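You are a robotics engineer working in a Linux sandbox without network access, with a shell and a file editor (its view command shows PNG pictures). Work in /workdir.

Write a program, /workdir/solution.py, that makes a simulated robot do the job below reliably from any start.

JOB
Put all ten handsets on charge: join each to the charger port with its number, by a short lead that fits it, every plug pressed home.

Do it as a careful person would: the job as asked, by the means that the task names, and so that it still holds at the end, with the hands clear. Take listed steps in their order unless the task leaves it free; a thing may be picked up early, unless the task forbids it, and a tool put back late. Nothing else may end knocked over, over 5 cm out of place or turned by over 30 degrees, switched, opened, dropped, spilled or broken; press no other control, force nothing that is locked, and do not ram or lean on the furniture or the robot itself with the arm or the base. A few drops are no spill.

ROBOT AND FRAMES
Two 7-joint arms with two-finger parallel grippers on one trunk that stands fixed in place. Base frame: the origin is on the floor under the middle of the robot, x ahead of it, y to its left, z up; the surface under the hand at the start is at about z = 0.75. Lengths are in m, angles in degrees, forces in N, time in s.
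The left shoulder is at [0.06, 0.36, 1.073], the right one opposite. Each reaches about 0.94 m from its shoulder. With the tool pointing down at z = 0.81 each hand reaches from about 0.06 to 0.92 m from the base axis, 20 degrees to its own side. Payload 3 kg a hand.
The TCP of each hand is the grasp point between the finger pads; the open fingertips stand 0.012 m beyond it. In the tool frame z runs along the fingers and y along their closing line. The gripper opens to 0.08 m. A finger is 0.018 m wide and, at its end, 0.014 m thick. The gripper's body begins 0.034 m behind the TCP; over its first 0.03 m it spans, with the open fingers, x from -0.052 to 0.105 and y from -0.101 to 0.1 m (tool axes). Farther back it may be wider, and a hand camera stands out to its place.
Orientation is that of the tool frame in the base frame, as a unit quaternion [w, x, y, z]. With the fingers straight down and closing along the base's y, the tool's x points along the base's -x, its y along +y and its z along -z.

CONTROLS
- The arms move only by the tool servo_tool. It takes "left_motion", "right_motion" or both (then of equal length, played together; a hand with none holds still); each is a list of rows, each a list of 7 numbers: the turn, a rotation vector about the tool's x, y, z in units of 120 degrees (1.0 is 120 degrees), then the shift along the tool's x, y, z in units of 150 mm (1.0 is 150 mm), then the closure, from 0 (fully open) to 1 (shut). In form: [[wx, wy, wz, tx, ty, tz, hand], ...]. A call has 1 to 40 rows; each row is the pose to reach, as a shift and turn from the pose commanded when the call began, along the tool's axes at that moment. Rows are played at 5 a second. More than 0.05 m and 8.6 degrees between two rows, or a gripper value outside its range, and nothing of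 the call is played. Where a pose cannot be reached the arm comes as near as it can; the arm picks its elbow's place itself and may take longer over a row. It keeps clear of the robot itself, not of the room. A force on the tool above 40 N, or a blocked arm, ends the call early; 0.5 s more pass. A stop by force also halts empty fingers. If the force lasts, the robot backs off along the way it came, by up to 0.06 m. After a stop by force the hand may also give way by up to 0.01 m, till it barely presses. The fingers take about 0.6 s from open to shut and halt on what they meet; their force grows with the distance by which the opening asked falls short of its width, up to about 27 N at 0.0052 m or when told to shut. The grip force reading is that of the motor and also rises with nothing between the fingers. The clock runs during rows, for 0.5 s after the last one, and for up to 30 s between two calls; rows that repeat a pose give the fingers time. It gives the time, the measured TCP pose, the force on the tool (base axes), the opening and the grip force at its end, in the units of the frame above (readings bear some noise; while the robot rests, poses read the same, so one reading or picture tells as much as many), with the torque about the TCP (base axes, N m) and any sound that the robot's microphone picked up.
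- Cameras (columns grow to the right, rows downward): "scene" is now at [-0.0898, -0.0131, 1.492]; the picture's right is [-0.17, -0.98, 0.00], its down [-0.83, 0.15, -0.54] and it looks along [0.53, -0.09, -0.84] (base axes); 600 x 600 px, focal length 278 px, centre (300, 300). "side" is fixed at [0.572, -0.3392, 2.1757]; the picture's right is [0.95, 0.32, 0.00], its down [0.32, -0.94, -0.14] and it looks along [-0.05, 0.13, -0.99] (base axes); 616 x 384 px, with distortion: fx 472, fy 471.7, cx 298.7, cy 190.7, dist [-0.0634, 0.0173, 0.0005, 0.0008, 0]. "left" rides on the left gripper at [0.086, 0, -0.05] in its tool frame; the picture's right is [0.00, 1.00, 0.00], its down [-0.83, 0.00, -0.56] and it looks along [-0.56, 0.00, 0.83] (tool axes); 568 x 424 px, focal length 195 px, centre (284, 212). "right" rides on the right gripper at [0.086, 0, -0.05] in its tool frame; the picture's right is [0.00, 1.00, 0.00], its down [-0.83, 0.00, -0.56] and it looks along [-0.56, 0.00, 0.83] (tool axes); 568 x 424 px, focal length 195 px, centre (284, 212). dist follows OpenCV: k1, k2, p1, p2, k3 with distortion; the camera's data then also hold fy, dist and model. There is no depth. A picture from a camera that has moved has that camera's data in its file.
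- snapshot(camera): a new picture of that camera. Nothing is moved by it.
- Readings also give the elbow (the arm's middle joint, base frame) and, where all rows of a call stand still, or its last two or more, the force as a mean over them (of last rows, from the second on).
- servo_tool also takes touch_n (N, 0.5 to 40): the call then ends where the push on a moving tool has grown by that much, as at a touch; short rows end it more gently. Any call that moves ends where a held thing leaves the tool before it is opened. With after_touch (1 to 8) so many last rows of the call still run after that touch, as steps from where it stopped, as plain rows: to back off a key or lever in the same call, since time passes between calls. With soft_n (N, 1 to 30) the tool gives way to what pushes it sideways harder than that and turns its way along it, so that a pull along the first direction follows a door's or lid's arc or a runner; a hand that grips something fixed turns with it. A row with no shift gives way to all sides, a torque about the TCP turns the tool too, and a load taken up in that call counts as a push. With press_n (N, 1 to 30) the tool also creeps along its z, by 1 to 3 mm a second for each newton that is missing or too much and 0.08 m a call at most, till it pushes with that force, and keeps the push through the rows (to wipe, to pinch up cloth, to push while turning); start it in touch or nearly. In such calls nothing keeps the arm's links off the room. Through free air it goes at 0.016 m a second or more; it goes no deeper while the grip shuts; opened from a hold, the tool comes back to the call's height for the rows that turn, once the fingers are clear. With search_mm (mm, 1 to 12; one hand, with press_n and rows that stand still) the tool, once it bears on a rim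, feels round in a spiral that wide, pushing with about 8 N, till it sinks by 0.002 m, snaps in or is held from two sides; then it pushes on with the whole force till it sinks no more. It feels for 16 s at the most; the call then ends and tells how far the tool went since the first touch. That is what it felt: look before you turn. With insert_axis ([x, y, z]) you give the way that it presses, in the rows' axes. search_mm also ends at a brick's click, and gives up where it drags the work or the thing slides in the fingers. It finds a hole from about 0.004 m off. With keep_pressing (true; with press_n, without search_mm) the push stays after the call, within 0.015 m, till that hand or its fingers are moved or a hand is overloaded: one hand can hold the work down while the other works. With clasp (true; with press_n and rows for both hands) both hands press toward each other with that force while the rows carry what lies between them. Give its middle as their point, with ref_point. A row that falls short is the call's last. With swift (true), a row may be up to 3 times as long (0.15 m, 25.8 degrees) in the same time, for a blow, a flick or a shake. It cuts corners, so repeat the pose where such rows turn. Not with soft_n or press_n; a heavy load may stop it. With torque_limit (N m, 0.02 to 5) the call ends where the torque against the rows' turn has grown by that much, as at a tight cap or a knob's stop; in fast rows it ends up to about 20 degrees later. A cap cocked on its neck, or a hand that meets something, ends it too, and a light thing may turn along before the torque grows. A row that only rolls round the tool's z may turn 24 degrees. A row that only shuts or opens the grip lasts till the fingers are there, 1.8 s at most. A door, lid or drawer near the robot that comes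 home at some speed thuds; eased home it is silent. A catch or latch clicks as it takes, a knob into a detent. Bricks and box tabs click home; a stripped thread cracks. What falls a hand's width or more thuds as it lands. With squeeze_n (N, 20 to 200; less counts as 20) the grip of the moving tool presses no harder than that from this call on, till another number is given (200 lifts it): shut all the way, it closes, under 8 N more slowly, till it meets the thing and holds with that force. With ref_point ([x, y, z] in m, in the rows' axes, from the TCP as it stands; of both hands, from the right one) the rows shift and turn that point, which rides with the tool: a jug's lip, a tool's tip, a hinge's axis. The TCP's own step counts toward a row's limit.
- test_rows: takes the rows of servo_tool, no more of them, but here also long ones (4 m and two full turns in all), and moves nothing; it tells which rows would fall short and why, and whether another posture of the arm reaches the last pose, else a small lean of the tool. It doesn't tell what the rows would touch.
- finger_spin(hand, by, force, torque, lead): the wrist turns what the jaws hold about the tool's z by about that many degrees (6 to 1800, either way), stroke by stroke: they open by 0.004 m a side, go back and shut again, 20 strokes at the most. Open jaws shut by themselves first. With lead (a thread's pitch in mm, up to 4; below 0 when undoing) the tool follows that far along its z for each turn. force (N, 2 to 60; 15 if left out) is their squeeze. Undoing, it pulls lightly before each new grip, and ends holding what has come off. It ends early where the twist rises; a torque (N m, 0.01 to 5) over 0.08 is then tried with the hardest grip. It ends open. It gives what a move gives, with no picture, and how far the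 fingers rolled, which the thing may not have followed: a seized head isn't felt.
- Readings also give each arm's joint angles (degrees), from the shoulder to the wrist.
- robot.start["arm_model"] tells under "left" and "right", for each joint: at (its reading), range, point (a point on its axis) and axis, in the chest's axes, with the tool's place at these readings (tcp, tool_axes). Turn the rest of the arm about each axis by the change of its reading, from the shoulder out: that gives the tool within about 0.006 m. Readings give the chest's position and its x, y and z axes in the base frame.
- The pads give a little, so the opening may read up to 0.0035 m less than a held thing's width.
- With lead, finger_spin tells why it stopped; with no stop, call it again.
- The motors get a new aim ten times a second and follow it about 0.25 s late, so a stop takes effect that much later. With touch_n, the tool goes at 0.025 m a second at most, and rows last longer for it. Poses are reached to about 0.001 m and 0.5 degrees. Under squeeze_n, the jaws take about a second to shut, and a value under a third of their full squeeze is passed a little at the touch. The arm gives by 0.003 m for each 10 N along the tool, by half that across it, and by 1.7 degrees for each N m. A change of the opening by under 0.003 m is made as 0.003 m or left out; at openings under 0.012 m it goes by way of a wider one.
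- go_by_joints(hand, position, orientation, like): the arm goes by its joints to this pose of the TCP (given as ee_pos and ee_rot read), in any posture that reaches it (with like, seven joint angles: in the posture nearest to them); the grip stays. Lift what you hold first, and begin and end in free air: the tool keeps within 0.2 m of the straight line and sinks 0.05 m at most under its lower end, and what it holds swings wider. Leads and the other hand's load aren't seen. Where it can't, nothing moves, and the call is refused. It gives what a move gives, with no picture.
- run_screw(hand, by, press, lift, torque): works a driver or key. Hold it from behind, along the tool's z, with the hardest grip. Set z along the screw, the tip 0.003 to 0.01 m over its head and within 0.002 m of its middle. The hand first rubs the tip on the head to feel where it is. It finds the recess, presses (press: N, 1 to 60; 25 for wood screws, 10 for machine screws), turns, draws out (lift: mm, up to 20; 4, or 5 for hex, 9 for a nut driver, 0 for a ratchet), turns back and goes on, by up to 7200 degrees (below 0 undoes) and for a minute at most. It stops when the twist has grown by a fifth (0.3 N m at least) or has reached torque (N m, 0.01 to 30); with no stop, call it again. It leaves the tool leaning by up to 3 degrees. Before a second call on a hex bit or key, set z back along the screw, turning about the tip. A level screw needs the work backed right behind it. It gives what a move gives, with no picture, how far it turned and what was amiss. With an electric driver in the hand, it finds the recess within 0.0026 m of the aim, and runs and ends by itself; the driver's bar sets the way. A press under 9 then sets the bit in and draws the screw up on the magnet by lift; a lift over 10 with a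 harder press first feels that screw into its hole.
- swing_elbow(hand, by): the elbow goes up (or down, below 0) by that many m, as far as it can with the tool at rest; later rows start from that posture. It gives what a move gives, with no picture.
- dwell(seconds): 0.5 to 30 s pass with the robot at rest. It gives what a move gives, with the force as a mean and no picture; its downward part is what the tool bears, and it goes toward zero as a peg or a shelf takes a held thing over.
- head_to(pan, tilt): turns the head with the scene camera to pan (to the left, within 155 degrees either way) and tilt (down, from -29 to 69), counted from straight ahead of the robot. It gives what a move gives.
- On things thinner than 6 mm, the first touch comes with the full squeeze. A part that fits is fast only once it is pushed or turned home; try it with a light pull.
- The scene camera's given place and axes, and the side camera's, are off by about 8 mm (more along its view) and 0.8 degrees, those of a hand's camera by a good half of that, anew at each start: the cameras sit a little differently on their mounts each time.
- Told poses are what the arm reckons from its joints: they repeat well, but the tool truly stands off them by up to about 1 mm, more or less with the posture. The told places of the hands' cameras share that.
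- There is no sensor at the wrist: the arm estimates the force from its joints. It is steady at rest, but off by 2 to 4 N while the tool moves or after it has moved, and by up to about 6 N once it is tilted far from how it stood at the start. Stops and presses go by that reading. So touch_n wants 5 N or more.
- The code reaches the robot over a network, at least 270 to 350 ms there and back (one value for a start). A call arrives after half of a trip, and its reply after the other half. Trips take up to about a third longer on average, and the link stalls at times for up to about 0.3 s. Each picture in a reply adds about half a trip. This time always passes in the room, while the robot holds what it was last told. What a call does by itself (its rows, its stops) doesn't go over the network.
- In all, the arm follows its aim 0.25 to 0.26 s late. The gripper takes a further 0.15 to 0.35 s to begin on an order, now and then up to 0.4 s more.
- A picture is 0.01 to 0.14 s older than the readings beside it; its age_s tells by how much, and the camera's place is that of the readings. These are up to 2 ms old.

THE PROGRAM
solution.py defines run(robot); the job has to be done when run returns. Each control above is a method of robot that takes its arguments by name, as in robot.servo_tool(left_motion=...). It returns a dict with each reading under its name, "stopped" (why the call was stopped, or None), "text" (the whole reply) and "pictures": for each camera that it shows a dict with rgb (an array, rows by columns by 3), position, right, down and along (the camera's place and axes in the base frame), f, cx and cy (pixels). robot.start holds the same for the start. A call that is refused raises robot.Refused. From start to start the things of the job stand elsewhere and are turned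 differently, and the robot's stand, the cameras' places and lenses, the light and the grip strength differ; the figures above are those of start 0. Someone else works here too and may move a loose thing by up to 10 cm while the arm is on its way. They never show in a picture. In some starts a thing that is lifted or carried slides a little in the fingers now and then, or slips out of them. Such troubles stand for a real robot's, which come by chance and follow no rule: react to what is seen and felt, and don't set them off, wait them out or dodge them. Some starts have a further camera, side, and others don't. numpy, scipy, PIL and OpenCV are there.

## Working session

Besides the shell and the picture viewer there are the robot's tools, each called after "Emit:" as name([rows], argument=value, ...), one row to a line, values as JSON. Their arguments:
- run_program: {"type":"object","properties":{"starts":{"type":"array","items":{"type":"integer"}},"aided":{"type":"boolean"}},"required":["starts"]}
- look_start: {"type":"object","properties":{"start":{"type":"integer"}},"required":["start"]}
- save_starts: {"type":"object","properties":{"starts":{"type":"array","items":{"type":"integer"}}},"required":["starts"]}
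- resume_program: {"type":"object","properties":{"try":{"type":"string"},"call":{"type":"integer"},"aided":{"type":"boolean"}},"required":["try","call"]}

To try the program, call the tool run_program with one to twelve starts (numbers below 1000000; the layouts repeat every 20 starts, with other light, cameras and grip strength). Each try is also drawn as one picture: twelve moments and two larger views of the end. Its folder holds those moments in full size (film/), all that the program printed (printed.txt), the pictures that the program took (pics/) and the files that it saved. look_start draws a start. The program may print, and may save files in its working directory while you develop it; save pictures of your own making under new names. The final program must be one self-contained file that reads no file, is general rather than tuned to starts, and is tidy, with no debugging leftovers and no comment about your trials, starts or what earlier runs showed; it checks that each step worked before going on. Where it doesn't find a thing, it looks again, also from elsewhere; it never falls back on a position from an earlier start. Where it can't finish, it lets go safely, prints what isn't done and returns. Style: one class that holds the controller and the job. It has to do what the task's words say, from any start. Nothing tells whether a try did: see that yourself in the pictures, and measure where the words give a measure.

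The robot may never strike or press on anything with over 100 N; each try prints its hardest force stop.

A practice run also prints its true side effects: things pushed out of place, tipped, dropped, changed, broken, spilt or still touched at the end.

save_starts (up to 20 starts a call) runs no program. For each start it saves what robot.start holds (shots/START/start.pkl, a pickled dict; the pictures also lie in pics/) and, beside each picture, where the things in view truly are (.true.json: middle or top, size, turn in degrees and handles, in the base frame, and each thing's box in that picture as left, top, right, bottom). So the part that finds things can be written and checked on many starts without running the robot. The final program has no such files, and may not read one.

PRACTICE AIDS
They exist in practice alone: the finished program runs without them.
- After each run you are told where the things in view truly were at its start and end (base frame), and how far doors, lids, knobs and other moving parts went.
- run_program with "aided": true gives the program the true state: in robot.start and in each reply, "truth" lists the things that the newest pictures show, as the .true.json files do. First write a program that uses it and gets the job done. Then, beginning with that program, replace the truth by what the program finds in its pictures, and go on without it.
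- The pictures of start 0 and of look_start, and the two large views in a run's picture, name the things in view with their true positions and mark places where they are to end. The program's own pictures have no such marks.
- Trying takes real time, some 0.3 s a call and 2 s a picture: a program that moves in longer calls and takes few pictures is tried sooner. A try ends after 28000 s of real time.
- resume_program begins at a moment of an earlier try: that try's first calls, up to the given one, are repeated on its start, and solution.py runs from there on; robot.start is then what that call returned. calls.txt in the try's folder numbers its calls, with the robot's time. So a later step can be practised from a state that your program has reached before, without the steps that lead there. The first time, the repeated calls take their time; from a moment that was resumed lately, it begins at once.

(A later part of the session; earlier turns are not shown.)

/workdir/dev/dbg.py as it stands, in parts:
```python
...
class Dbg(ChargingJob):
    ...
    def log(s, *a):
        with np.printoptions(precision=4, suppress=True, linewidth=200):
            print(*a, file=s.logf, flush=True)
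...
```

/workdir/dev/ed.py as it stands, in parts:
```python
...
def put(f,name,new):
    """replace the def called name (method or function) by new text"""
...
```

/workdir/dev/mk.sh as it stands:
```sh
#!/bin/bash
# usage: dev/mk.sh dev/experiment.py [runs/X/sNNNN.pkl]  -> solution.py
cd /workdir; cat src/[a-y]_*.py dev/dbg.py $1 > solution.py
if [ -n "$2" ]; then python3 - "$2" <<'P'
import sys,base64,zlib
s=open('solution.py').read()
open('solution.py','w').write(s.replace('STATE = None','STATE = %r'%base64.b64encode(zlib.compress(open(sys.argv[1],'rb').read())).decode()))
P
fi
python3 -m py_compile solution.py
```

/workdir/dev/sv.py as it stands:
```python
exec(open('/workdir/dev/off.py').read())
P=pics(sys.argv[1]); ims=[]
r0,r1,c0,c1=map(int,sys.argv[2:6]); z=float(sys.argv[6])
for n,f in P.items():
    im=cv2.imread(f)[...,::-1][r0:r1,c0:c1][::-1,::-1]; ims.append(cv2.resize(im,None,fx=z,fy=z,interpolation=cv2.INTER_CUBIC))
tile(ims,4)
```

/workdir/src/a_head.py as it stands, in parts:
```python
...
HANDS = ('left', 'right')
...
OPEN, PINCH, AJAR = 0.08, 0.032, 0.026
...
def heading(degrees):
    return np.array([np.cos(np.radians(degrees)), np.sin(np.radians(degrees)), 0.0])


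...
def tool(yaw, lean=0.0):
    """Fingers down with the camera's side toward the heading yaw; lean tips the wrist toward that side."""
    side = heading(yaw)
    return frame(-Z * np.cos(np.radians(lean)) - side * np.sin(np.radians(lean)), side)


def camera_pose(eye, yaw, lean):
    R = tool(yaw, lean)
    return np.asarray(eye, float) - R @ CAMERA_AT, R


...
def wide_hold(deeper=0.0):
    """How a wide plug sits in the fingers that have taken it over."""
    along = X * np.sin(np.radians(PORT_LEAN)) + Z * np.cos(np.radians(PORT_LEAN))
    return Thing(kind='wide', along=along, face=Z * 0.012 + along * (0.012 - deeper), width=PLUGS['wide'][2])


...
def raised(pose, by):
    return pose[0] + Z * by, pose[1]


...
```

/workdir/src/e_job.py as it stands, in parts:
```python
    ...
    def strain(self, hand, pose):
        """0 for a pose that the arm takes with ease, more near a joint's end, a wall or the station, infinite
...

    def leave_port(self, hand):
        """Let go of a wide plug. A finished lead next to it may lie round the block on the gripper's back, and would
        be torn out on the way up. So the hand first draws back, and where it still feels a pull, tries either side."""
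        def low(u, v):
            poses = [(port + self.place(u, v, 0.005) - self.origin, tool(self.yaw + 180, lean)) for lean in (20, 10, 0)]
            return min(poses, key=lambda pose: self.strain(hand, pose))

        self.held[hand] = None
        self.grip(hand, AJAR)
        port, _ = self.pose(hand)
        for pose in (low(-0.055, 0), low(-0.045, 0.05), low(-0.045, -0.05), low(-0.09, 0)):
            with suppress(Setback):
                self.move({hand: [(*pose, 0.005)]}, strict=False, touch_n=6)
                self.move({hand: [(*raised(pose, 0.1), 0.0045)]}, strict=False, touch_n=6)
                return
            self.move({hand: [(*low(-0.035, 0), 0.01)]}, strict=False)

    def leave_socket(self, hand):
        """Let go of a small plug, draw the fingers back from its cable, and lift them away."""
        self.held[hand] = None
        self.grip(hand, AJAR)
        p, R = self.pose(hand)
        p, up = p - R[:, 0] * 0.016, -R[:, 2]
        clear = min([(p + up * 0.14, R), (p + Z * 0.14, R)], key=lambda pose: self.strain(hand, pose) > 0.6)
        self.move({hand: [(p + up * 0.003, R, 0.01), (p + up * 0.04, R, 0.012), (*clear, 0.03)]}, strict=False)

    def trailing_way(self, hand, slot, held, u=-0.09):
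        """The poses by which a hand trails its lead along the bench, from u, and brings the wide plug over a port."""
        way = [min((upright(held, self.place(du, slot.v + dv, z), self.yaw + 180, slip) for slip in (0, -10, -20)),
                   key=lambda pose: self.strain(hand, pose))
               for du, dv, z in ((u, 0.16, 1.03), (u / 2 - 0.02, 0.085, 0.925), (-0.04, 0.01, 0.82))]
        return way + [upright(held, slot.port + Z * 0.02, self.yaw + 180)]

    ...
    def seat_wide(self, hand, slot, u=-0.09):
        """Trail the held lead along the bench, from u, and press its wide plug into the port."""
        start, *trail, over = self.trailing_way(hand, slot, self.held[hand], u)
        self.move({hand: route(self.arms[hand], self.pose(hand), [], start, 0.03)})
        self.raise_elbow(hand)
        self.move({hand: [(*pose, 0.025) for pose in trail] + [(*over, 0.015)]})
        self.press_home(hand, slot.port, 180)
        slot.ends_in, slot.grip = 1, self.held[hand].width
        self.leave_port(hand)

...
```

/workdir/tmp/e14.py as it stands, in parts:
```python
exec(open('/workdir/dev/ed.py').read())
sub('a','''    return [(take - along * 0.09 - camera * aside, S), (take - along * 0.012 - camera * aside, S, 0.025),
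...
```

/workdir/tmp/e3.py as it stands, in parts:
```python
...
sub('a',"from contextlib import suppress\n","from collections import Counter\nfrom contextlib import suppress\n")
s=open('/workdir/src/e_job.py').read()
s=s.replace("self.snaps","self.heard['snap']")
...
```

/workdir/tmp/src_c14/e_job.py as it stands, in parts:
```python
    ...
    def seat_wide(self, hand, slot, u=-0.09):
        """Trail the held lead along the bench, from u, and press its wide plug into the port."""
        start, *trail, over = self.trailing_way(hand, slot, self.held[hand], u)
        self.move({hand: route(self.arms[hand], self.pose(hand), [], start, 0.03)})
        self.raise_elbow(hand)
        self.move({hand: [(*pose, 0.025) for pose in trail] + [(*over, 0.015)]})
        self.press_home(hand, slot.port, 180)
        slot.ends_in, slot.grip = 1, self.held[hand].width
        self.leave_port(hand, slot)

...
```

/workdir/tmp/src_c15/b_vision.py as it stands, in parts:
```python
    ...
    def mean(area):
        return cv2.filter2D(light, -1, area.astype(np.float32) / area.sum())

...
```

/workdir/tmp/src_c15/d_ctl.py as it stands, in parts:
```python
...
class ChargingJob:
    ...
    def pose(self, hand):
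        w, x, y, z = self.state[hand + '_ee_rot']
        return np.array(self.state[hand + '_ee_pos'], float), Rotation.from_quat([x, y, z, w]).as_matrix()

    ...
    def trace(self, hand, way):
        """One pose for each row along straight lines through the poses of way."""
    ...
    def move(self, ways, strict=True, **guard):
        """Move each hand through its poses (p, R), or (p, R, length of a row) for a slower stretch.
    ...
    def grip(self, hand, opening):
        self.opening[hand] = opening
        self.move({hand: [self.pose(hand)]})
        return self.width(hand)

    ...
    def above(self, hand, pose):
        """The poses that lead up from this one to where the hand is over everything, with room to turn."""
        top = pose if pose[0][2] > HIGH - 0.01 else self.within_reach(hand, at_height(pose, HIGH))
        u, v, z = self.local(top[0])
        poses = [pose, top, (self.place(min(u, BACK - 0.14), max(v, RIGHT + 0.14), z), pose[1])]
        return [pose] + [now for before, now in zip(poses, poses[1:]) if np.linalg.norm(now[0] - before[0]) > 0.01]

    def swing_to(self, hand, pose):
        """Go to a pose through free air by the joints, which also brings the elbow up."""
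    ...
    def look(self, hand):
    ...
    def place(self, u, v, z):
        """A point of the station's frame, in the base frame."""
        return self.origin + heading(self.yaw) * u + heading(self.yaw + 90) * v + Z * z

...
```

```bash
cd /workdir; f(){ sed -E 's/ r=[0-9]+//; s/STOP.*force on the tool changed.*/TOUCH/; s/ w=[0-9.]+//' | cut -c1-170; }; grep -A16 "^#799 " runs/048_start61/log.txt | f; echo; grep -A5 "^#895 " runs/048_start61/log.txt | f; echo;  grep -A5 "^#260 " runs/048_start61/log.txt | f; echo; grep -A10 "^#807 " runs/048_start96/log.txt | f; grep -B8 -A3 "^#661 " runs/048_start96/log.txt | f; grep -A14 "^#24[3] " runs/048_start96/log.txt | f
```

```text
#799 t=1781.2 servo left_=1 | p=[0.4282, -0.0956, 0.8193] F=[-1.1, -1.3, -0.3] q=[33, 30, 18, 122, -57, 28, 99] 
#800 t=1789.2 servo left_=10 press=20 searc=5 | p=[0.4268, -0.0963, 0.8015] F=[-1.4, 1.3, 2.8] q=[35, 32, 16, 121, -61, 27, 103] STOP  10 (left hand): sank the left : [-0
#801 t=1790.6 servo left_=1 | p=[0.4267, -0.0962, 0.8019] F=[-1.6, 1.2, 1.8] q=[35, 32, 16, 121, -61, 26, 103] 
#802 t=1793.0 servo touch=6 left_=12 | p=[0.4009, -0.0965, 0.8048] F=[1.7, -0.8, 0.3] q=[37, 30, 16, 124, -61, 27, 106] TOUCH
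#803 t=1794.0 servo left_=1 | p=[0.3924, -0.0958, 0.8061] F=[3.8, -2.2, -0.6] q=[37, 29, 16, 125, -62, 27, 107] 
#804 t=1796.4 servo touch=6 left_=11 | p=[0.3883, -0.0715, 0.8087] F=[4.5, -2.5, 0.4] q=[36, 26, 15, 130, -64, 24, 108] TOUCH
#805 t=1797.8 servo left_=3 | p=[0.3892, -0.0956, 0.8043] F=[-0.1, 1.2, -0.1] q=[37, 29, 16, 125, -60, 27, 105] 
#806 t=1800.4 servo touch=6 left_=11 | p=[0.3863, -0.1245, 0.8063] F=[1.6, 1.0, -0.2] q=[39, 31, 17, 121, -59, 29, 106] TOUCH
#807 t=1801.9 servo left_=3 | p=[0.3909, -0.0961, 0.807] F=[0.3, -1.9, 0.9] q=[38, 29, 16, 125, -61, 26, 106] 
#808 t=1803.7 servo touch=6 left_=11 | p=[0.3778, -0.097, 0.8071] F=[0.8, -0.6, -0.9] q=[39, 28, 16, 127, -61, 26, 108] TOUCH
#809 t=1804.9 servo left_=2 | p=[0.3913, -0.0956, 0.8065] F=[-0.6, -0.6, -1.0] q=[38, 29, 15, 126, -61, 26, 106] 
> plug_in_small [<slot 4>]
>> find_free_end [<slot 4>]
#810 t=1808.3 servo left_=12 | p=[0.3755, 0.0041, 1.0595] F=[-1.5, -0.4, -1.0] q=[25, -3, 18, 122, 15, 76, 37] 
#811 t=1809.7 servo left_=3 | p=[0.3759, 0.0033, 0.9548] F=[-0.1, 0.6, 0.2] q=[26, 5, 19, 129, 14, 62, 36] 
#812 t=1809.7 snaps camer=left 
<< find_free_end <w white 0.81 (0.3381,0.0351) 86 c43> [None None]

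#895 t=2002.7 servo touch=6 left_=12 | p=[0.3729, -0.0584, 0.8014] F=[2.5, -1.6, 0.2] q=[34, 26, 18, 132, -68, 25, 113] 
#896 t=2005.8 servo touch=6 left_=23 | p=[0.3724, -0.0589, 0.8444] F=[-0.9, -1.7, 0.3] q=[31, 19, 22, 135, -59, 26, 104] TOUCH
#897 t=2007.7 servo left_=5 | p=[0.3926, -0.0585, 0.8012] F=[-0.9, -0.5, 1.2] q=[33, 27, 17, 130, -67, 24, 109] 
#898 t=2010.8 servo touch=6 left_=11 | p=[0.3817, -0.0081, 0.8023] F=[0.2, -0.4, -1.7] q=[31, 22, 14, 138, -73, 20, 113] 
#899 t=2016.2 servo touch=6 left_=23 | p=[0.3824, -0.0078, 0.9018] F=[0.1, -0.5, -3.0] q=[26, 5, 22, 145, -45, 24, 89] 
>> find_free_end [<slot 3>]

#260 t=577.1 servo left_=1 | p=[0.4272, -0.2104, 0.8025] F=[0.3, -3.3, 0.9] q=[50, 42, 10, 101, -46, 34, 94] 
#261 t=580.4 servo touch=6 left_=12 | p=[0.3723, -0.2102, 0.8067] F=[3.4, -1.3, -0.3] q=[53, 38, 11, 107, -47, 34, 100] 
#262 t=584.1 servo touch=6 left_=23 | p=[0.3725, -0.2104, 0.8616] F=[-0.7, -0.9, -2.1] q=[51, 32, 13, 109, -42, 38, 95] TOUCH
#263 t=586.1 servo left_=6 | p=[0.3919, -0.2106, 0.8071] F=[-0.4, -1.0, 1.6] q=[52, 39, 10, 105, -46, 34, 97] 
#264 t=589.2 servo touch=6 left_=11 | p=[0.3826, -0.1611, 0.8077] F=[1.2, -2.5, -3.1] q=[51, 33, 8, 116, -49, 29, 101] 
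#265 t=594.6 servo touch=6 left_=23 | p=[0.3821, -0.1599, 0.9071] F=[0.5, -1.4, -3.2] q=[48, 21, 13, 119, -39, 36, 90] 

#807 t=1858.9 servo left_=1 | p=[0.4277, -0.0586, 0.8193] F=[0.4, 0.7, 0.4] q=[7, 33, 42, 126, -75, 36, 107] 
#808 t=1865.1 servo left_=10 press=20 searc=5 | p=[0.4269, -0.0588, 0.7988] F=[0.5, 1.8, 1.6] q=[9, 36, 40, 125, -79, 36, 110] STOP  10 (left hand): sank the left : [-0.0
#809 t=1866.6 servo left_=1 | p=[0.4268, -0.0588, 0.7988] F=[0.2, 1.1, 0.8] q=[9, 36, 40, 125, -79, 36, 110] 
#810 t=1869.8 servo touch=6 left_=12 | p=[0.3719, -0.0589, 0.8042] F=[-0.1, 1.1, 0.8] q=[11, 32, 41, 131, -79, 35, 117] 
#811 t=1875.3 servo touch=6 left_=23 | p=[0.3728, -0.0586, 0.9028] F=[-0.1, 1.9, -1.4] q=[-1, 16, 55, 136, -56, 35, 99] 
> plug_in_small [<slot 3>]
>> find_free_end [<slot 3>]
#812 t=1878.3 servo left_=10 | p=[0.3766, 0.0418, 1.0608] F=[1.0, 2.3, 0.0] q=[2, -9, 37, 126, 18, 78, 30]  heard: pop, thud
#813 t=1880.3 go_by hand=left | p=[0.3765, 0.042, 1.0613] F=[0.8, 2.4, 0.7] q=[28, -8, 11, 127, 15, 77, 33] 
#814 t=1881.7 servo left_=3 | p=[0.3755, 0.042, 0.9535] F=[0.4, 0.5, 0.3] q=[28, 1, 12, 134, 14, 62, 31] 
#815 t=1881.7 snaps camer=left 
#654 t=1514.2 servo left_=3 | p=[0.4361, 0.1368, 1.06] F=[0.3, -0.3, -0.5] q=[20, -8, 7, 127, 10, 79, 23] 
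#655 t=1516.9 go_by hand=left | p=[0.4541, 0.129, 1.0606] F=[0.4, 1.8, 1.5] q=[25, -15, 5, 137, 2, 58, -46] 
#656 t=1518.8 servo left_=5 | p=[0.4545, 0.1294, 0.8377] F=[-0.7, 0.0, 0.1] q=[25, 12, 5, 146, -2, 23, -43] 
#657 t=1518.8 snaps camer=left 
<<<< look_closely <w wide 0.84 (0.4561,0.1172) 284 c19> [None None]
#658 t=1521.9 servo left_=4 | p=[0.4532, 0.1288, 0.784] F=[-0.6, 0.4, 0.4] q=[26, 21, 3, 144, -6, 15, -41] 
#659 t=1524.2 servo touch=14 left_=7 | p=[0.453, 0.1292, 0.7628] F=[-0.1, 0.2, 2.2] q=[26, 24, 3, 143, -6, 12, -41] 
#660 t=1525.7 servo left_=1 | p=[0.453, 0.1292, 0.7626] F=[-0.6, -0.1, 2.3] q=[26, 24, 3, 143, -6, 12, -41] 
#661 t=1528.9 servo left_=19 | p=[0.453, 0.13, 0.9039] F=[1.1, 1.2, 0.2] q=[22, 1, 8, 146, 0, 33, -46] STOP  7 (left hand): the held thing left the tool
!!! SETBACK in fetch stopped in row 7 (left hand): the held thing left the tool; the commanded pose is now the measured one
> recover [<slot 4>]
#662 t=1530.3 servo left_=1 | p=[0.453, 0.13, 0.9041] F=[1.1, 1.0, 0.5] q=[22, 1, 8, 146, 0, 33, -46] 
#243 t=571.6 servo left_=3 | p=[0.4213, -0.2108, 0.8059] F=[-12.0, 1.9, 7.9] q=[57, 41, 3, 103, -52, 33, 103] 
#244 t=575.5 servo left_=15 press=22 | p=[0.4271, -0.2115, 0.8056] F=[-11.9, 2.3, 19.3] q=[57, 41, 2, 102, -52, 32, 103] 
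#245 t=576.5 servo left_=1 | p=[0.4272, -0.2111, 0.8057] F=[-8.9, -2.4, 6.6] q=[57, 41, 2, 103, -52, 32, 102] 
#246 t=578.1 servo left_=4 | p=[0.4334, -0.2079, 0.8204] F=[0.7, 0.1, 0.0] q=[56, 39, 3, 103, -52, 33, 101] 
#247 t=579.4 servo left_=2 | p=[0.4275, -0.2112, 0.8192] F=[0.8, 2.0, 2.3] q=[45, 41, 15, 100, -33, 37, 81] 
#248 t=589.0 servo left_=10 press=10 searc=5 | p=[0.4301, -0.2096, 0.8054] F=[-0.4, -0.3, 0.7] q=[46, 42, 13, 100, -34, 35, 82] STOP  10 (left hand): sank the left : [0.0
#249 t=590.1 servo left_=1 | p=[0.4301, -0.2096, 0.8054] F=[-0.7, 0.4, 0.8] q=[46, 42, 14, 100, -34, 35, 82] 
#250 t=594.1 servo left_=15 press=22 | p=[0.4308, -0.2108, 0.8049] F=[-0.4, 7.3, 22.2] q=[49, 42, 10, 101, -38, 33, 87] 
#251 t=595.1 servo left_=1 | p=[0.4298, -0.2104, 0.8051] F=[3.4, 0.3, 4.6] q=[50, 42, 9, 102, -38, 32, 87] 
#252 t=596.8 servo left_=4 | p=[0.4284, -0.2098, 0.8202] F=[0.7, 1.2, -1.3] q=[49, 40, 10, 102, -37, 34, 86] 
!!! SETBACK in press_home the plug did not go home
> recover [<slot 7>]
#253 t=597.9 servo right=1 | p=[0.3599, -0.4002, 1.4002] F=[2.1, 0.9, 0.1] q=[-5, -34, -2, 101, -1, 113, -56] 
>> set_down [left <slot 7>]
#254 t=603.2 servo left_=22 | p=[0.3159, 0.1286, 1.0695] F=[-1.0, -1.0, -1.1] q=[22, -48, 5, 168, 58, 54, -98] 
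```

```bash
cd /workdir; cat > dev/k12.py <<'P'

STATE = None
def run(robot):
    j = Dbg(robot)
    import base64, zlib
    vars(j).update(pickle.loads(zlib.decompress(base64.b64decode(STATE))))
    j.held = {h: None for h in HANDS}
    j.opening['left'] = 0.026; j.opening['right'] = OPEN
    def curve(n):
        p, R = j.pose('left'); out = []; pops = j.heard['pop']
        for k in range(1, n):
            j.move({'left': [(p - R[:, 2] * 0.005 * k, R, 0.005)]}, strict=False)
            out.append('%d:%.1f' % (5 * k, np.array(j.state['left_force']) @ R[:, 2]))
            if k % 7 == 0: j.look('right')
            if j.heard['pop'] > pops: out.append('POP'); break
        print(*out)
    try:
        slot = j.slots[7]
        B2 = camera_pose(j.place(0.05, slot.v - 0.24, 1.04), -90, 22)
        j.move({'right': j.above('right', j.pose('right'))[1:]}, strict=False); j.swing_to('right', raised(B2, 0.06)); j.move({'right': [B2]}, strict=False)
        R = tool(j.yaw + 180, 20); P = lambda u, v, z: (j.place(u, slot.v + v, z), R, 0.015)
        j.swing_to('left', P(-0.09, 0.1, 1.03)[:2])
        j.move({'left': [P(-0.09, 0.085, 0.83), P(-0.03, 0.085, 0.83), P(-0.005, 0.038, 0.83), P(-0.004, 0.038, 0.815)]}); j.look('right')
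        curve(22)
        slot = j.slots[5]
        j.move({'left': [P(-0.09, 0.05, 1.03)]})
        start, a, b, over = j.trailing_way('left', slot, wide_hold())
        j.swing_to('left', start)
        j.move({'left': [(*pose, 0.025) for pose in (a, b)] + [(*over, 0.015), (*raised(over, -0.02), 0.005)]}); j.look('right')
        curve(28)
    except Exception:
        traceback.print_exc(limit=-2)
P
dev/mk.sh dev/k12.py runs/038_start76/s0397.pkl
```

```text
(no output)
```

Emit:
resume_program(try="038_start76", call=396)

```text
start 76: the program ran to its end; ended at 952 s after 64 calls; force stops 0; side effects: none; picture: runs/049_start76/film.png
truly, at the start (base frame, m): short white lead middle [0.637, 0.202, 0.752]; wide white plug middle [0.621, 0.114, 0.754], turned -87.0 degrees; narrow white plug middle [0.663, 0.117, 0.753], turned 96.0 degrees; short black lead middle [0.373, -0.458, 0.753]; wide black plug middle [0.313, -0.392, 0.754], turned 119.0 degrees; round-pin black plug middle [0.349, -0.372, 0.754], turned -61.0 degrees; short white lead middle [0.453, 0.218, 0.752]; wide white plug middle [0.454, 0.129, 0.754], turned -75.0 degrees; narrow white plug middle [0.495, 0.14, 0.753], turned 107.0 degrees; short white lead middle [0.344, 0.207, 0.752]; wide white plug middle [0.296, 0.134, 0.754], turned -111.0 degrees; narrow white plug middle [0.33, 0.118, 0.753], turned 71.0 degrees; short black lead middle [0.631, -0.586, 0.752]; wide black plug middle [0.61, -0.498, 0.754], turned 90.0 degrees; round-pin black plug middle [0.652, -0.498, 0.754], turned -105.0 degrees; short white lead middle [0.596, -0.436, 0.752]
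truly, at the end (base frame, m): short white lead middle [0.637, 0.202, 0.752]; wide white plug middle [0.621, 0.114, 0.754], turned -87.0 degrees; narrow white plug middle [0.663, 0.117, 0.753], turned 96.0 degrees; short black lead middle [0.45, -0.3, 0.885]; wide black plug middle [0.432, -0.286, 0.789], turned -90.0 degrees; round-pin black plug middle [0.508, -0.286, 0.883], turned -90.0 degrees; short white lead middle [0.453, 0.218, 0.752]; wide white plug middle [0.454, 0.129, 0.754], turned -75.0 degrees; narrow white plug middle [0.495, 0.14, 0.753], turned 107.0 degrees; short white lead middle [0.344, 0.205, 0.752]; wide white plug middle [0.296, 0.132, 0.754], turned -113.0 degrees; narrow white plug middle [0.33, 0.117, 0.753], turned 73.0 degrees; short black lead middle [0.631, -0.586, 0.752]; wide black plug middle [0.61, -0.498, 0.754], turned 90.0 degrees; round-pin black plug middle [0.652, -0.498, 0.754], turned -105.0 degrees; short white lead middle [0.596, -0.436, 0.752]
5:-1.3 10:0.1 15:0.0 20:-0.4 25:-0.5 30:-1.4 35:-1.6 40:-1.2 45:-0.6 50:-0.4 55:-0.7 60:-0.8 65:-1.3 70:-0.2 75:-0.2 80:-1.5 85:-0.6 90:-0.5 95:-0.3 100:-0.6 105:-0.9
5:-0.4 10:-0.1 15:-0.1 20:0.0 25:0.7 30:0.4 35:0.1 40:0.2 45:-0.2 50:-0.3 55:0.4 60:0.5 65:0.1 70:0.2 75:0.1 80:0.5 85:0.6 90:0.5 95:0.6 100:0.2 105:-0.4 110:-0.0 115:-0.3 120:-0.5 125:-0.4 130:-0.5 135:-0.7
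```

```bash
cd /workdir; python3 dev/sv.py 49 120 290 220 400 2.2
```

```text
(no output)
```

View /workdir/tmp/m.png

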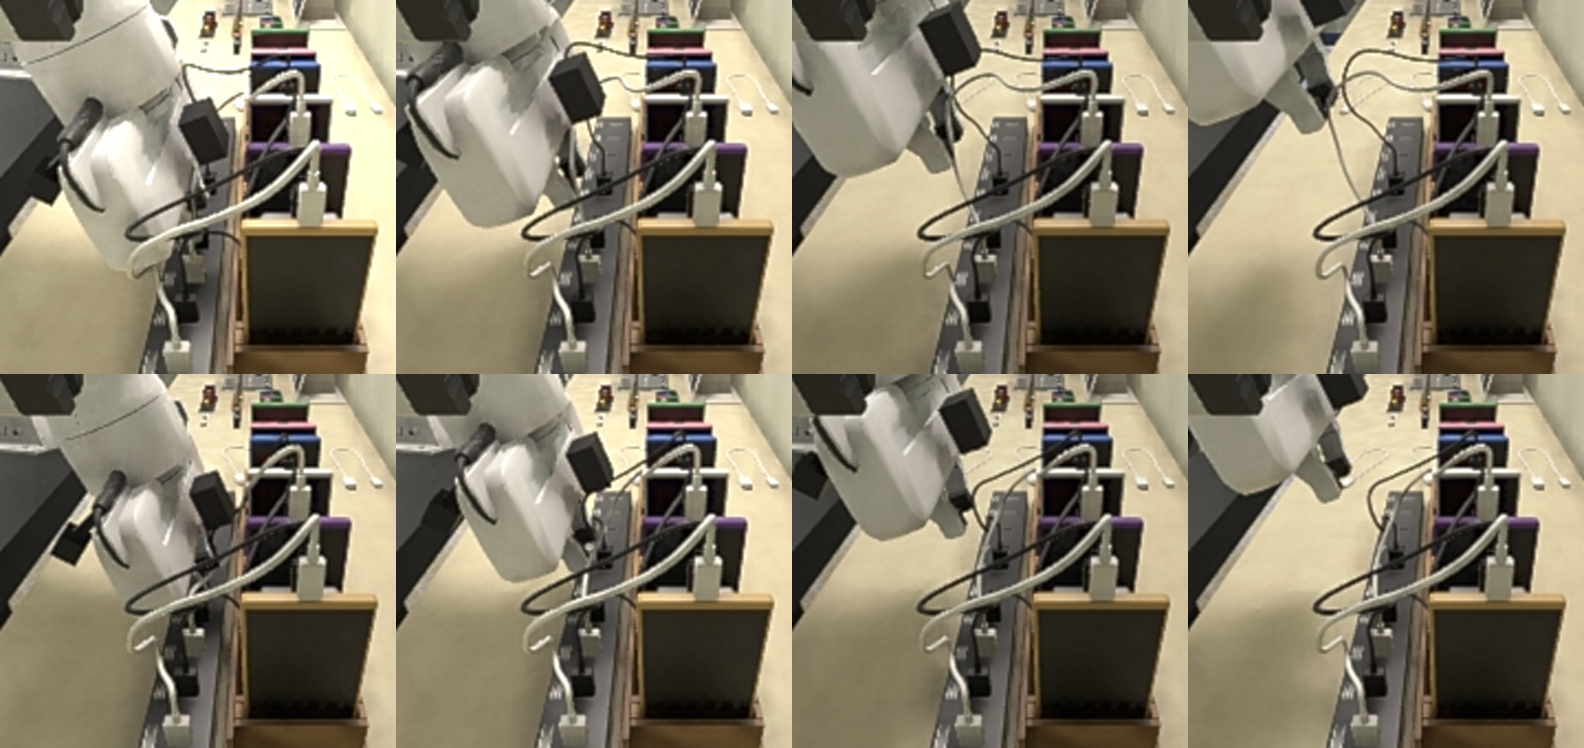

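```bash
cd /workdir; python3 - <<'P'
s=open('dev/k12.py').read()
a=s.index("        R = tool(j.yaw + 180, 20)"); b=s.index("        slot = j.slots[5]")
s=s[:a]+s[b:]
s=s.replace("        j.move({'left': [P(-0.09, 0.05, 1.03)]})\n","").replace("j.slots[7]","j.slots[5]").replace("if k % 7 == 0","if k > 11")
open('dev/k12.py','w').write(s)
P
dev/mk.sh dev/k12.py runs/038_start76/s0397.pkl
```

```text
(no output)
```

Emit:
resume_program(try="038_start76", call=396)

```text
start 76: the program ran to its end; ended at 906 s after 29 calls; force stops 0; side effects: cs lead8 is still touched; picture: runs/050_start76/film.png
truly, at the start (base frame, m): short white lead middle [0.637, 0.202, 0.752]; wide white plug middle [0.621, 0.114, 0.754], turned -87.0 degrees; narrow white plug middle [0.663, 0.117, 0.753], turned 96.0 degrees; short black lead middle [0.373, -0.458, 0.753]; wide black plug middle [0.313, -0.392, 0.754], turned 119.0 degrees; round-pin black plug middle [0.349, -0.372, 0.754], turned -61.0 degrees; short white lead middle [0.453, 0.218, 0.752]; wide white plug middle [0.454, 0.129, 0.754], turned -75.0 degrees; narrow white plug middle [0.495, 0.14, 0.753], turned 107.0 degrees; short white lead middle [0.344, 0.207, 0.752]; wide white plug middle [0.296, 0.134, 0.754], turned -111.0 degrees; narrow white plug middle [0.33, 0.118, 0.753], turned 71.0 degrees; short black lead middle [0.631, -0.586, 0.752]; wide black plug middle [0.61, -0.498, 0.754], turned 90.0 degrees; round-pin black plug middle [0.652, -0.498, 0.754], turned -105.0 degrees; short white lead middle [0.596, -0.436, 0.752]
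truly, at the end (base frame, m): short white lead middle [0.637, 0.202, 0.752]; wide white plug middle [0.621, 0.114, 0.754], turned -87.0 degrees; narrow white plug middle [0.663, 0.117, 0.753], turned 96.0 degrees; short black lead middle [0.45, -0.3, 0.885]; wide black plug middle [0.432, -0.286, 0.789], turned -90.0 degrees; round-pin black plug middle [0.508, -0.286, 0.883], turned -90.0 degrees; short white lead middle [0.453, 0.218, 0.752]; wide white plug middle [0.454, 0.129, 0.754], turned -75.0 degrees; narrow white plug middle [0.495, 0.14, 0.753], turned 107.0 degrees; short white lead middle [0.344, 0.205, 0.752]; wide white plug middle [0.296, 0.132, 0.754], turned -113.0 degrees; narrow white plug middle [0.33, 0.117, 0.753], turned 73.0 degrees; short black lead middle [0.631, -0.586, 0.752]; wide black plug middle [0.61, -0.498, 0.754], turned 90.0 degrees; round-pin black plug middle [0.652, -0.498, 0.754], turned -105.0 degrees; short white lead middle [0.596, -0.436, 0.752]
5:-0.2 10:0.0 15:0.1 20:-0.5 25:-0.8 30:-0.3 35:-0.4 40:-0.5 45:-1.0 50:-0.5 55:0.2 60:0.5 65:2.3 70:6.0 75:11.2 80:15.7 85:-0.8 POP
```

```bash
cd /workdir; python3 dev/sv.py 50 130 290 220 400 1.8
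```

```text
(no output)
```

View /workdir/tmp/m.png

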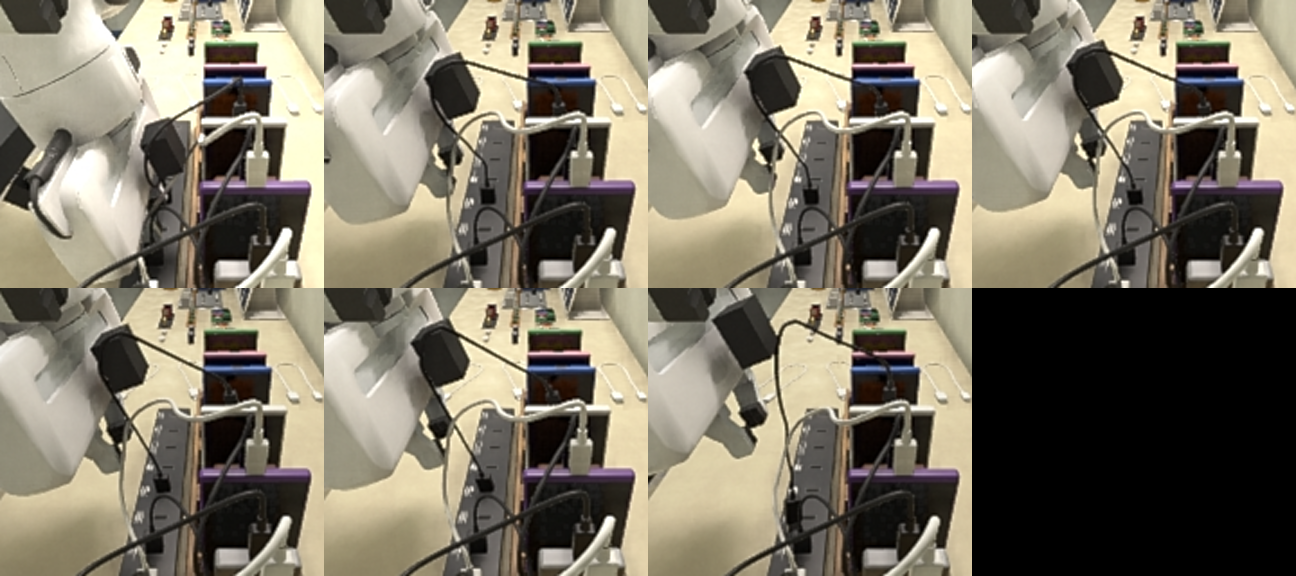

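```bash
cd /workdir; python3 - <<'P'
exec(open('/workdir/dev/ed.py').read())
put('e','leave_port','''    def ease_off(self, hand, way):
        """Follow a way in short steps, for as long as no cable is felt to hold the hand back; gives whether none did."""
        pulls = []
        for pose in self.trace(hand, [(*pose, 0.008) for pose in way]):
            self.move({hand: [pose]}, strict=False)
            pulls.append((0.6 * heading(self.yaw) - 0.8 * Z) @ self.state[hand + '_force'])
            if pulls[-1] > np.mean(pulls[:3]) + 3:
                return False
        return True

    def lifting_way(self, hand, p, R, length):
        """The way on which fingers that are ajar leave a seated plug."""
        up = -R[:, 2]
        clear = min([(p + up * length, R), (p + Z * length, R)], key=lambda pose: self.strain(hand, pose) > 0.6)
        return [(p + up * 0.003, R, 0.01), (p + up * 0.04, R, 0.012), (*clear, 0.03)]

    def leave_port(self, hand, slot):
        """Let go of a wide plug. A finished lead near it may lie round the block on the gripper's back, and would be
        torn out on the way up: where the hand feels it, it goes back down and slips out to the front or the side."""
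        self.held[hand] = None
        self.grip(hand, AJAR)
        p, R = self.pose(hand)
        way, low = self.lifting_way(hand, p, R, 0.11), (p + Z * 0.025, tool(self.yaw + 180, 10))
        if all(other.ends_in < 2 or abs(other.number - slot.number) > 2 for other in self.slots):
            self.move({hand: way}, strict=False)
            return
        for u, v in ((-0.07, 0), (-0.04, 0.07), (-0.04, -0.07), (-0.1, 0)):
            if self.ease_off(hand, way):
                return
            self.move({hand: [(p + Z * 0.025, R, 0.01)]}, strict=False)
            aside = low[0] + self.place(u, v, 0) - self.origin, low[1]
            way = [aside, raised(aside, 0.085)]
''')
put('e','leave_socket','''    def leave_socket(self, hand):
        """Let go of a small plug, draw the fingers back from its cable, and lift them away."""
        self.held[hand] = None
        self.grip(hand, AJAR)
        p, R = self.pose(hand)
        self.move({hand: self.lifting_way(hand, p - R[:, 0] * 0.016, R, 0.14)}, strict=False)
''')
s=open('src/e_job.py').read()
s=s.replace('self.leave_port(hand)','self.leave_port(hand, slot)')
s=s.replace('''        way, low = self.lifting_way(hand, p, R, 0.11), (p + Z * 0.025, tool(self.yaw + 180, 10))
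''','''        way, low = self.lifting_way(hand, p, R, 0.11), p + Z * 0.025
''').replace('''        for u, v in ((-0.07, 0), (-0.04, 0.07), (-0.04, -0.07), (-0.1, 0)):
            if self.ease_off(hand, way):
                return
            self.move({hand: [(p + Z * 0.025, R, 0.01)]}, strict=False)
            aside = low[0] + self.place(u, v, 0) - self.origin, low[1]
            way = [aside, raised(aside, 0.085)]
''','''        asides = [(low + self.place(u, v, 0) - self.origin, tool(self.yaw + 180, 10))
                  for u, v in ((-0.07, 0), (-0.04, 0.07), (-0.04, -0.07), (-0.1, 0))]
        for way in [way[1:]] + [[aside, raised(aside, 0.085)] for aside in asides]:
            if self.ease_off(hand, way):
                return
            self.move({hand: [(low, R, 0.01)]}, strict=False)
''').replace("[(*pose, 0.008) for pose in way]","[(p, R, 0.008) for p, R, *_ in way]")
open('src/e_job.py','w').write(s)
s=open('dev/k12.py').read()
a=s.index("    def curve"); b=s.index("    try:")
s=s[:a]+s[b:]
s=s.replace("curve(28)","j.leave_port('left', slot); j.look('right'); print(dict(j.heard))")
open('dev/k13.py','w').write(s)
P
dev/mk.sh dev/k13.py runs/038_start76/s0397.pkl
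```

```text
(no output)
```

Emit:
resume_program(try="038_start76", call=396)

```text
start 76: the program ran to its end; ended at 954 s after 71 calls; force stops 0; side effects: none; picture: runs/051_start76/film.png
truly, at the start (base frame, m): short white lead middle [0.637, 0.202, 0.752]; wide white plug middle [0.621, 0.114, 0.754], turned -87.0 degrees; narrow white plug middle [0.663, 0.117, 0.753], turned 96.0 degrees; short black lead middle [0.373, -0.458, 0.753]; wide black plug middle [0.313, -0.392, 0.754], turned 119.0 degrees; round-pin black plug middle [0.349, -0.372, 0.754], turned -61.0 degrees; short white lead middle [0.453, 0.218, 0.752]; wide white plug middle [0.454, 0.129, 0.754], turned -75.0 degrees; narrow white plug middle [0.495, 0.14, 0.753], turned 107.0 degrees; short white lead middle [0.344, 0.207, 0.752]; wide white plug middle [0.296, 0.134, 0.754], turned -111.0 degrees; narrow white plug middle [0.33, 0.118, 0.753], turned 71.0 degrees; short black lead middle [0.631, -0.586, 0.752]; wide black plug middle [0.61, -0.498, 0.754], turned 90.0 degrees; round-pin black plug middle [0.652, -0.498, 0.754], turned -105.0 degrees; short white lead middle [0.596, -0.436, 0.752]
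truly, at the end (base frame, m): short white lead middle [0.637, 0.202, 0.752]; wide white plug middle [0.621, 0.114, 0.754], turned -87.0 degrees; narrow white plug middle [0.663, 0.117, 0.753], turned 96.0 degrees; short black lead middle [0.45, -0.3, 0.885]; wide black plug middle [0.432, -0.286, 0.789], turned -90.0 degrees; round-pin black plug middle [0.508, -0.286, 0.883], turned -90.0 degrees; short white lead middle [0.453, 0.218, 0.752]; wide white plug middle [0.454, 0.129, 0.754], turned -75.0 degrees; narrow white plug middle [0.495, 0.14, 0.753], turned 107.0 degrees; short white lead middle [0.344, 0.205, 0.752]; wide white plug middle [0.296, 0.132, 0.754], turned -113.0 degrees; narrow white plug middle [0.33, 0.117, 0.753], turned 73.0 degrees; short black lead middle [0.631, -0.586, 0.752]; wide black plug middle [0.61, -0.498, 0.754], turned 90.0 degrees; round-pin black plug middle [0.652, -0.498, 0.754], turned -105.0 degrees; short white lead middle [0.596, -0.436, 0.752]
{}
```

```bash
cd /workdir; python3 - <<'P'
import re
for l in open('runs/051_start76/log.txt'):
    m=re.search(r'p=(\[.*?\]) .*F=(\[.*?\])',l)
    if m and 'left' in l:
        p,F=map(eval,m.groups()); print('(%d,%d):%.1f'%(1000*(p[0]-.432),1000*p[2],.6*F[0]-.8*F[2]),end=' ')
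P
echo; sed -n '/^#229 /,/^#243 /p' runs/048_start96/log.txt | sed -E 's/ r=[0-9]+//' | cut -c1-230
```

```text
(-94,1053):-1.7 (-4,802):-1.7 (-4,802):-1.5 (-7,809):-0.7 (-9,817):-0.5 (-13,825):0.4 (-15,832):0.2 (-18,839):0.4 (-20,847):0.5 (-23,854):0.5 (-26,861):1.7 (-28,867):5.0 (-5,831):-2.1 (-13,830):-0.6 (-20,830):-0.3 (-29,830):-0.2 (-36,829):0.0 (-44,828):-0.3 (-50,828):0.9 (-60,828):0.8 (-66,828):1.1 (-74,827):1.4 (-74,834):1.6 (-74,841):4.2 (-5,830):-1.8 (-8,829):-1.7 (-13,829):-1.4 (-16,829):-0.9 (-19,829):-0.4 (-24,829):-1.6 (-27,828):-0.9 (-29,828):-1.0 (-34,828):-0.7 (-38,828):-0.6 (-40,826):0.1 (-44,828):0.6 (-44,834):0.4 (-44,843):-0.2 (-45,850):-0.3 (-43,858):0.3 (-44,867):1.2 (-45,873):0.6 (-44,881):1.9 (-4,827):-3.0 (-7,827):-0.8 (-11,827):-0.8 (-14,827):0.6 (-20,827):-0.7 (-21,827):-0.3 (-26,828):-0.2 (-29,827):-0.5 (-33,827):0.3 (-37,827):-0.1 (-40,827):-1.4 (-44,827):-0.9 (-44,834):-0.7 (-44,843):0.0 (-44,850):-0.6 (-45,858):0.9 (-44,866):0.6 (-44,873):0.1 (-44,882):0.2 (-44,888):0.0 (-44,897):-0.9 (-44,904):-0.5 (-44,912):-0.7 
#229 t=515.1 servo left_=15 | p=[0.3376, -0.0504, 1.0528] w=0.0072 F=[0.2, 0.1, 0.5] q=[3, -22, 55, 139, 2, 43, 57] 
#230 t=517.3 go_by hand=left | p=[0.3379, -0.0508, 1.0523] w=0.0072 F=[-0.4, 0.1, 1.0] q=[44, -12, 16, 138, -19, 45, 72] 
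#231 t=521.4 servo left_=16 | p=[0.4276, -0.2098, 0.8216] w=0.0072 F=[-1.2, -0.8, 0.3] q=[48, 40, 12, 102, -44, 36, 93] 
>>> press_home [left [ 0.4318 -0.2106  0.779 ] 180]
#232 t=521.4 snaps camer=left 
#233 t=522.9 servo left_=1 | p=[0.4269, -0.2114, 0.8191] w=0.0072 F=[-0.3, -0.4, -0.1] q=[48, 40, 12, 102, -44, 35, 92] 
#234 t=540.8 servo left_=10 press=20 searc=5 | p=[0.4188, -0.2107, 0.8074] w=0.0072 F=[0.5, -0.1, 6.0] q=[52, 41, 8, 103, -48, 34, 98]  the left : [-0.0081, 0.0009, -0.0036]
#235 t=541.8 servo left_=1 | p=[0.4178, -0.2102, 0.8072] w=0.0072 F=[0.2, -1.7, -0.1] q=[52, 41, 8, 103, -47, 34, 97] 
#236 t=543.5 servo left_=4 | p=[0.4255, -0.2107, 0.8096] w=0.0072 F=[-5.6, 2.1, 5.3] q=[50, 41, 10, 101, -44, 35, 93] 
#237 t=547.3 servo left_=15 press=22 | p=[0.4281, -0.2114, 0.8093] w=0.0074 F=[-7.4, 3.8, 20.7] q=[50, 41, 10, 102, -44, 34, 93] 
#238 t=548.4 servo left_=1 | p=[0.4285, -0.2109, 0.8093] w=0.0074 F=[-3.6, -2.1, 5.2] q=[50, 41, 10, 102, -44, 34, 92] 
#239 t=549.9 servo left_=3 | p=[0.4294, -0.2097, 0.8202] w=0.0074 F=[-0.2, -0.2, -0.5] q=[49, 40, 10, 102, -43, 35, 92] 
#240 t=551.1 servo left_=1 | p=[0.4268, -0.2114, 0.8195] w=0.0074 F=[-1.4, -0.8, 1.2] q=[56, 39, 4, 103, -52, 33, 102] 
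#241 t=569.1 servo left_=10 press=10 searc=5 | p=[0.418, -0.2104, 0.804] w=0.0074 F=[-0.4, -2.9, 8.4] q=[58, 41, 2, 104, -54, 32, 106]  the left : [-0.0083, 0.0009, -0.0044]
#242 t=570.2 servo left_=1 | p=[0.418, -0.2101, 0.8044] w=0.0074 F=[0.9, -5.1, 2.5] q=[58, 40, 2, 104, -53, 32, 106] 
#243 t=571.6 servo left_=3 | p=[0.4213, -0.2108, 0.8059] w=0.0076 F=[-12.0, 1.9, 7.9] q=[57, 41, 3, 103, -52, 33, 103] 
```

```bash
cd /workdir; wc -l src/*.py; ls dev; cat dev/j6.py; cat dev/mk.sh
```

```text
  230 src/a_head.py
  291 src/b_vision.py
   71 src/c_kin.py
  254 src/d_ctl.py
  739 src/e_job.py
    4 src/z_run.py
 1589 total
base.py
calls.py
cam.py
dbg.py
e1.py
e2.py
e3.py
e4.py
e5.py
e6.py
e7.py
e8.py
ed.py
ins.py
j1.py
j2.py
j3.py
j4.py
j5.py
j6.py
k1.py
k10.py
k11.py
k12.py
k13.py
k2.py
k3.py
k4.py
k6.py
k7.py
k8.py
k9.py
kin.py
lg.sh
loops.py
mk.sh
mont.py
off.py
s1.py
s2.py
show.py
sv.py
x1.py
x2.py

STATE = None
def verdict(j):
    """truth of standing plugs seen in the newest pictures"""
    T = [t for t in j.truth if 'plug' in t['name'] and t['centre'][2] > 0.775]
    out = []
    for t in sorted(T, key=lambda t: (-round(j.local(np.array(t['centre']))[1] / PITCH - .5), t['centre'][2])):
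        u, v, z = j.local(np.array(t['centre']))
        out.append('%d%s:%d/%s' % (round(5.5 - v / PITCH), t['name'][0], round(z * 1000), t.get('tilt')))
    return ' '.join(out)
import builtins
def quiet(*a, **k):
    if not (a and str(a[0]).startswith('handset')): builtins.print(*a, **k)
def run(robot):
    j = Dbg(robot)
    globals()['print'] = quiet
    try:
        if STATE:
            import base64, zlib
            vars(j).update(pickle.loads(zlib.decompress(base64.b64decode(STATE))))
        else:
            j.survey()
            j.log(j.origin, j.yaw, j.mount, [(s.colour, j.local(s.socket)) for s in j.slots])
        fails = 0
        for slot in j.order() * 2:
            if slot.ends_in == 2: continue
            j.limit = j.state['t'] + 750
            j.connect(slot)
            j.peek('right'); j.log('< VERDICT', verdict(j))
            fails += slot.ends_in < 2
            if fails > 2 or j.state["t"] > 2700: break
        for hand in HANDS: j.park(hand)
        j.peek('scene'); j.log('< VERDICT', verdict(j))
        j.log('END')
        print([s.ends_in + 10 * s.hanging for s in j.slots], round(j.state['t']), dict(j.heard), j.doubts)
    except Exception:
        j.limit = 1e9
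        traceback.print_exc(limit=-2)
        j.peek('left', 'right', 'scene')
#!/bin/bash
# usage: dev/mk.sh dev/experiment.py [runs/X/sNNNN.pkl]  -> solution.py
cd /workdir; cat src/[a-y]_*.py dev/dbg.py $1 > solution.py
if [ -n "$2" ]; then python3 - "$2" <<'P'
import sys,base64,zlib
s=open('solution.py').read()
open('solution.py','w').write(s.replace('STATE = None','STATE = %r'%base64.b64encode(zlib.compress(open(sys.argv[1],'rb').read())).decode()))
P
fi
python3 -m py_compile solution.py
```

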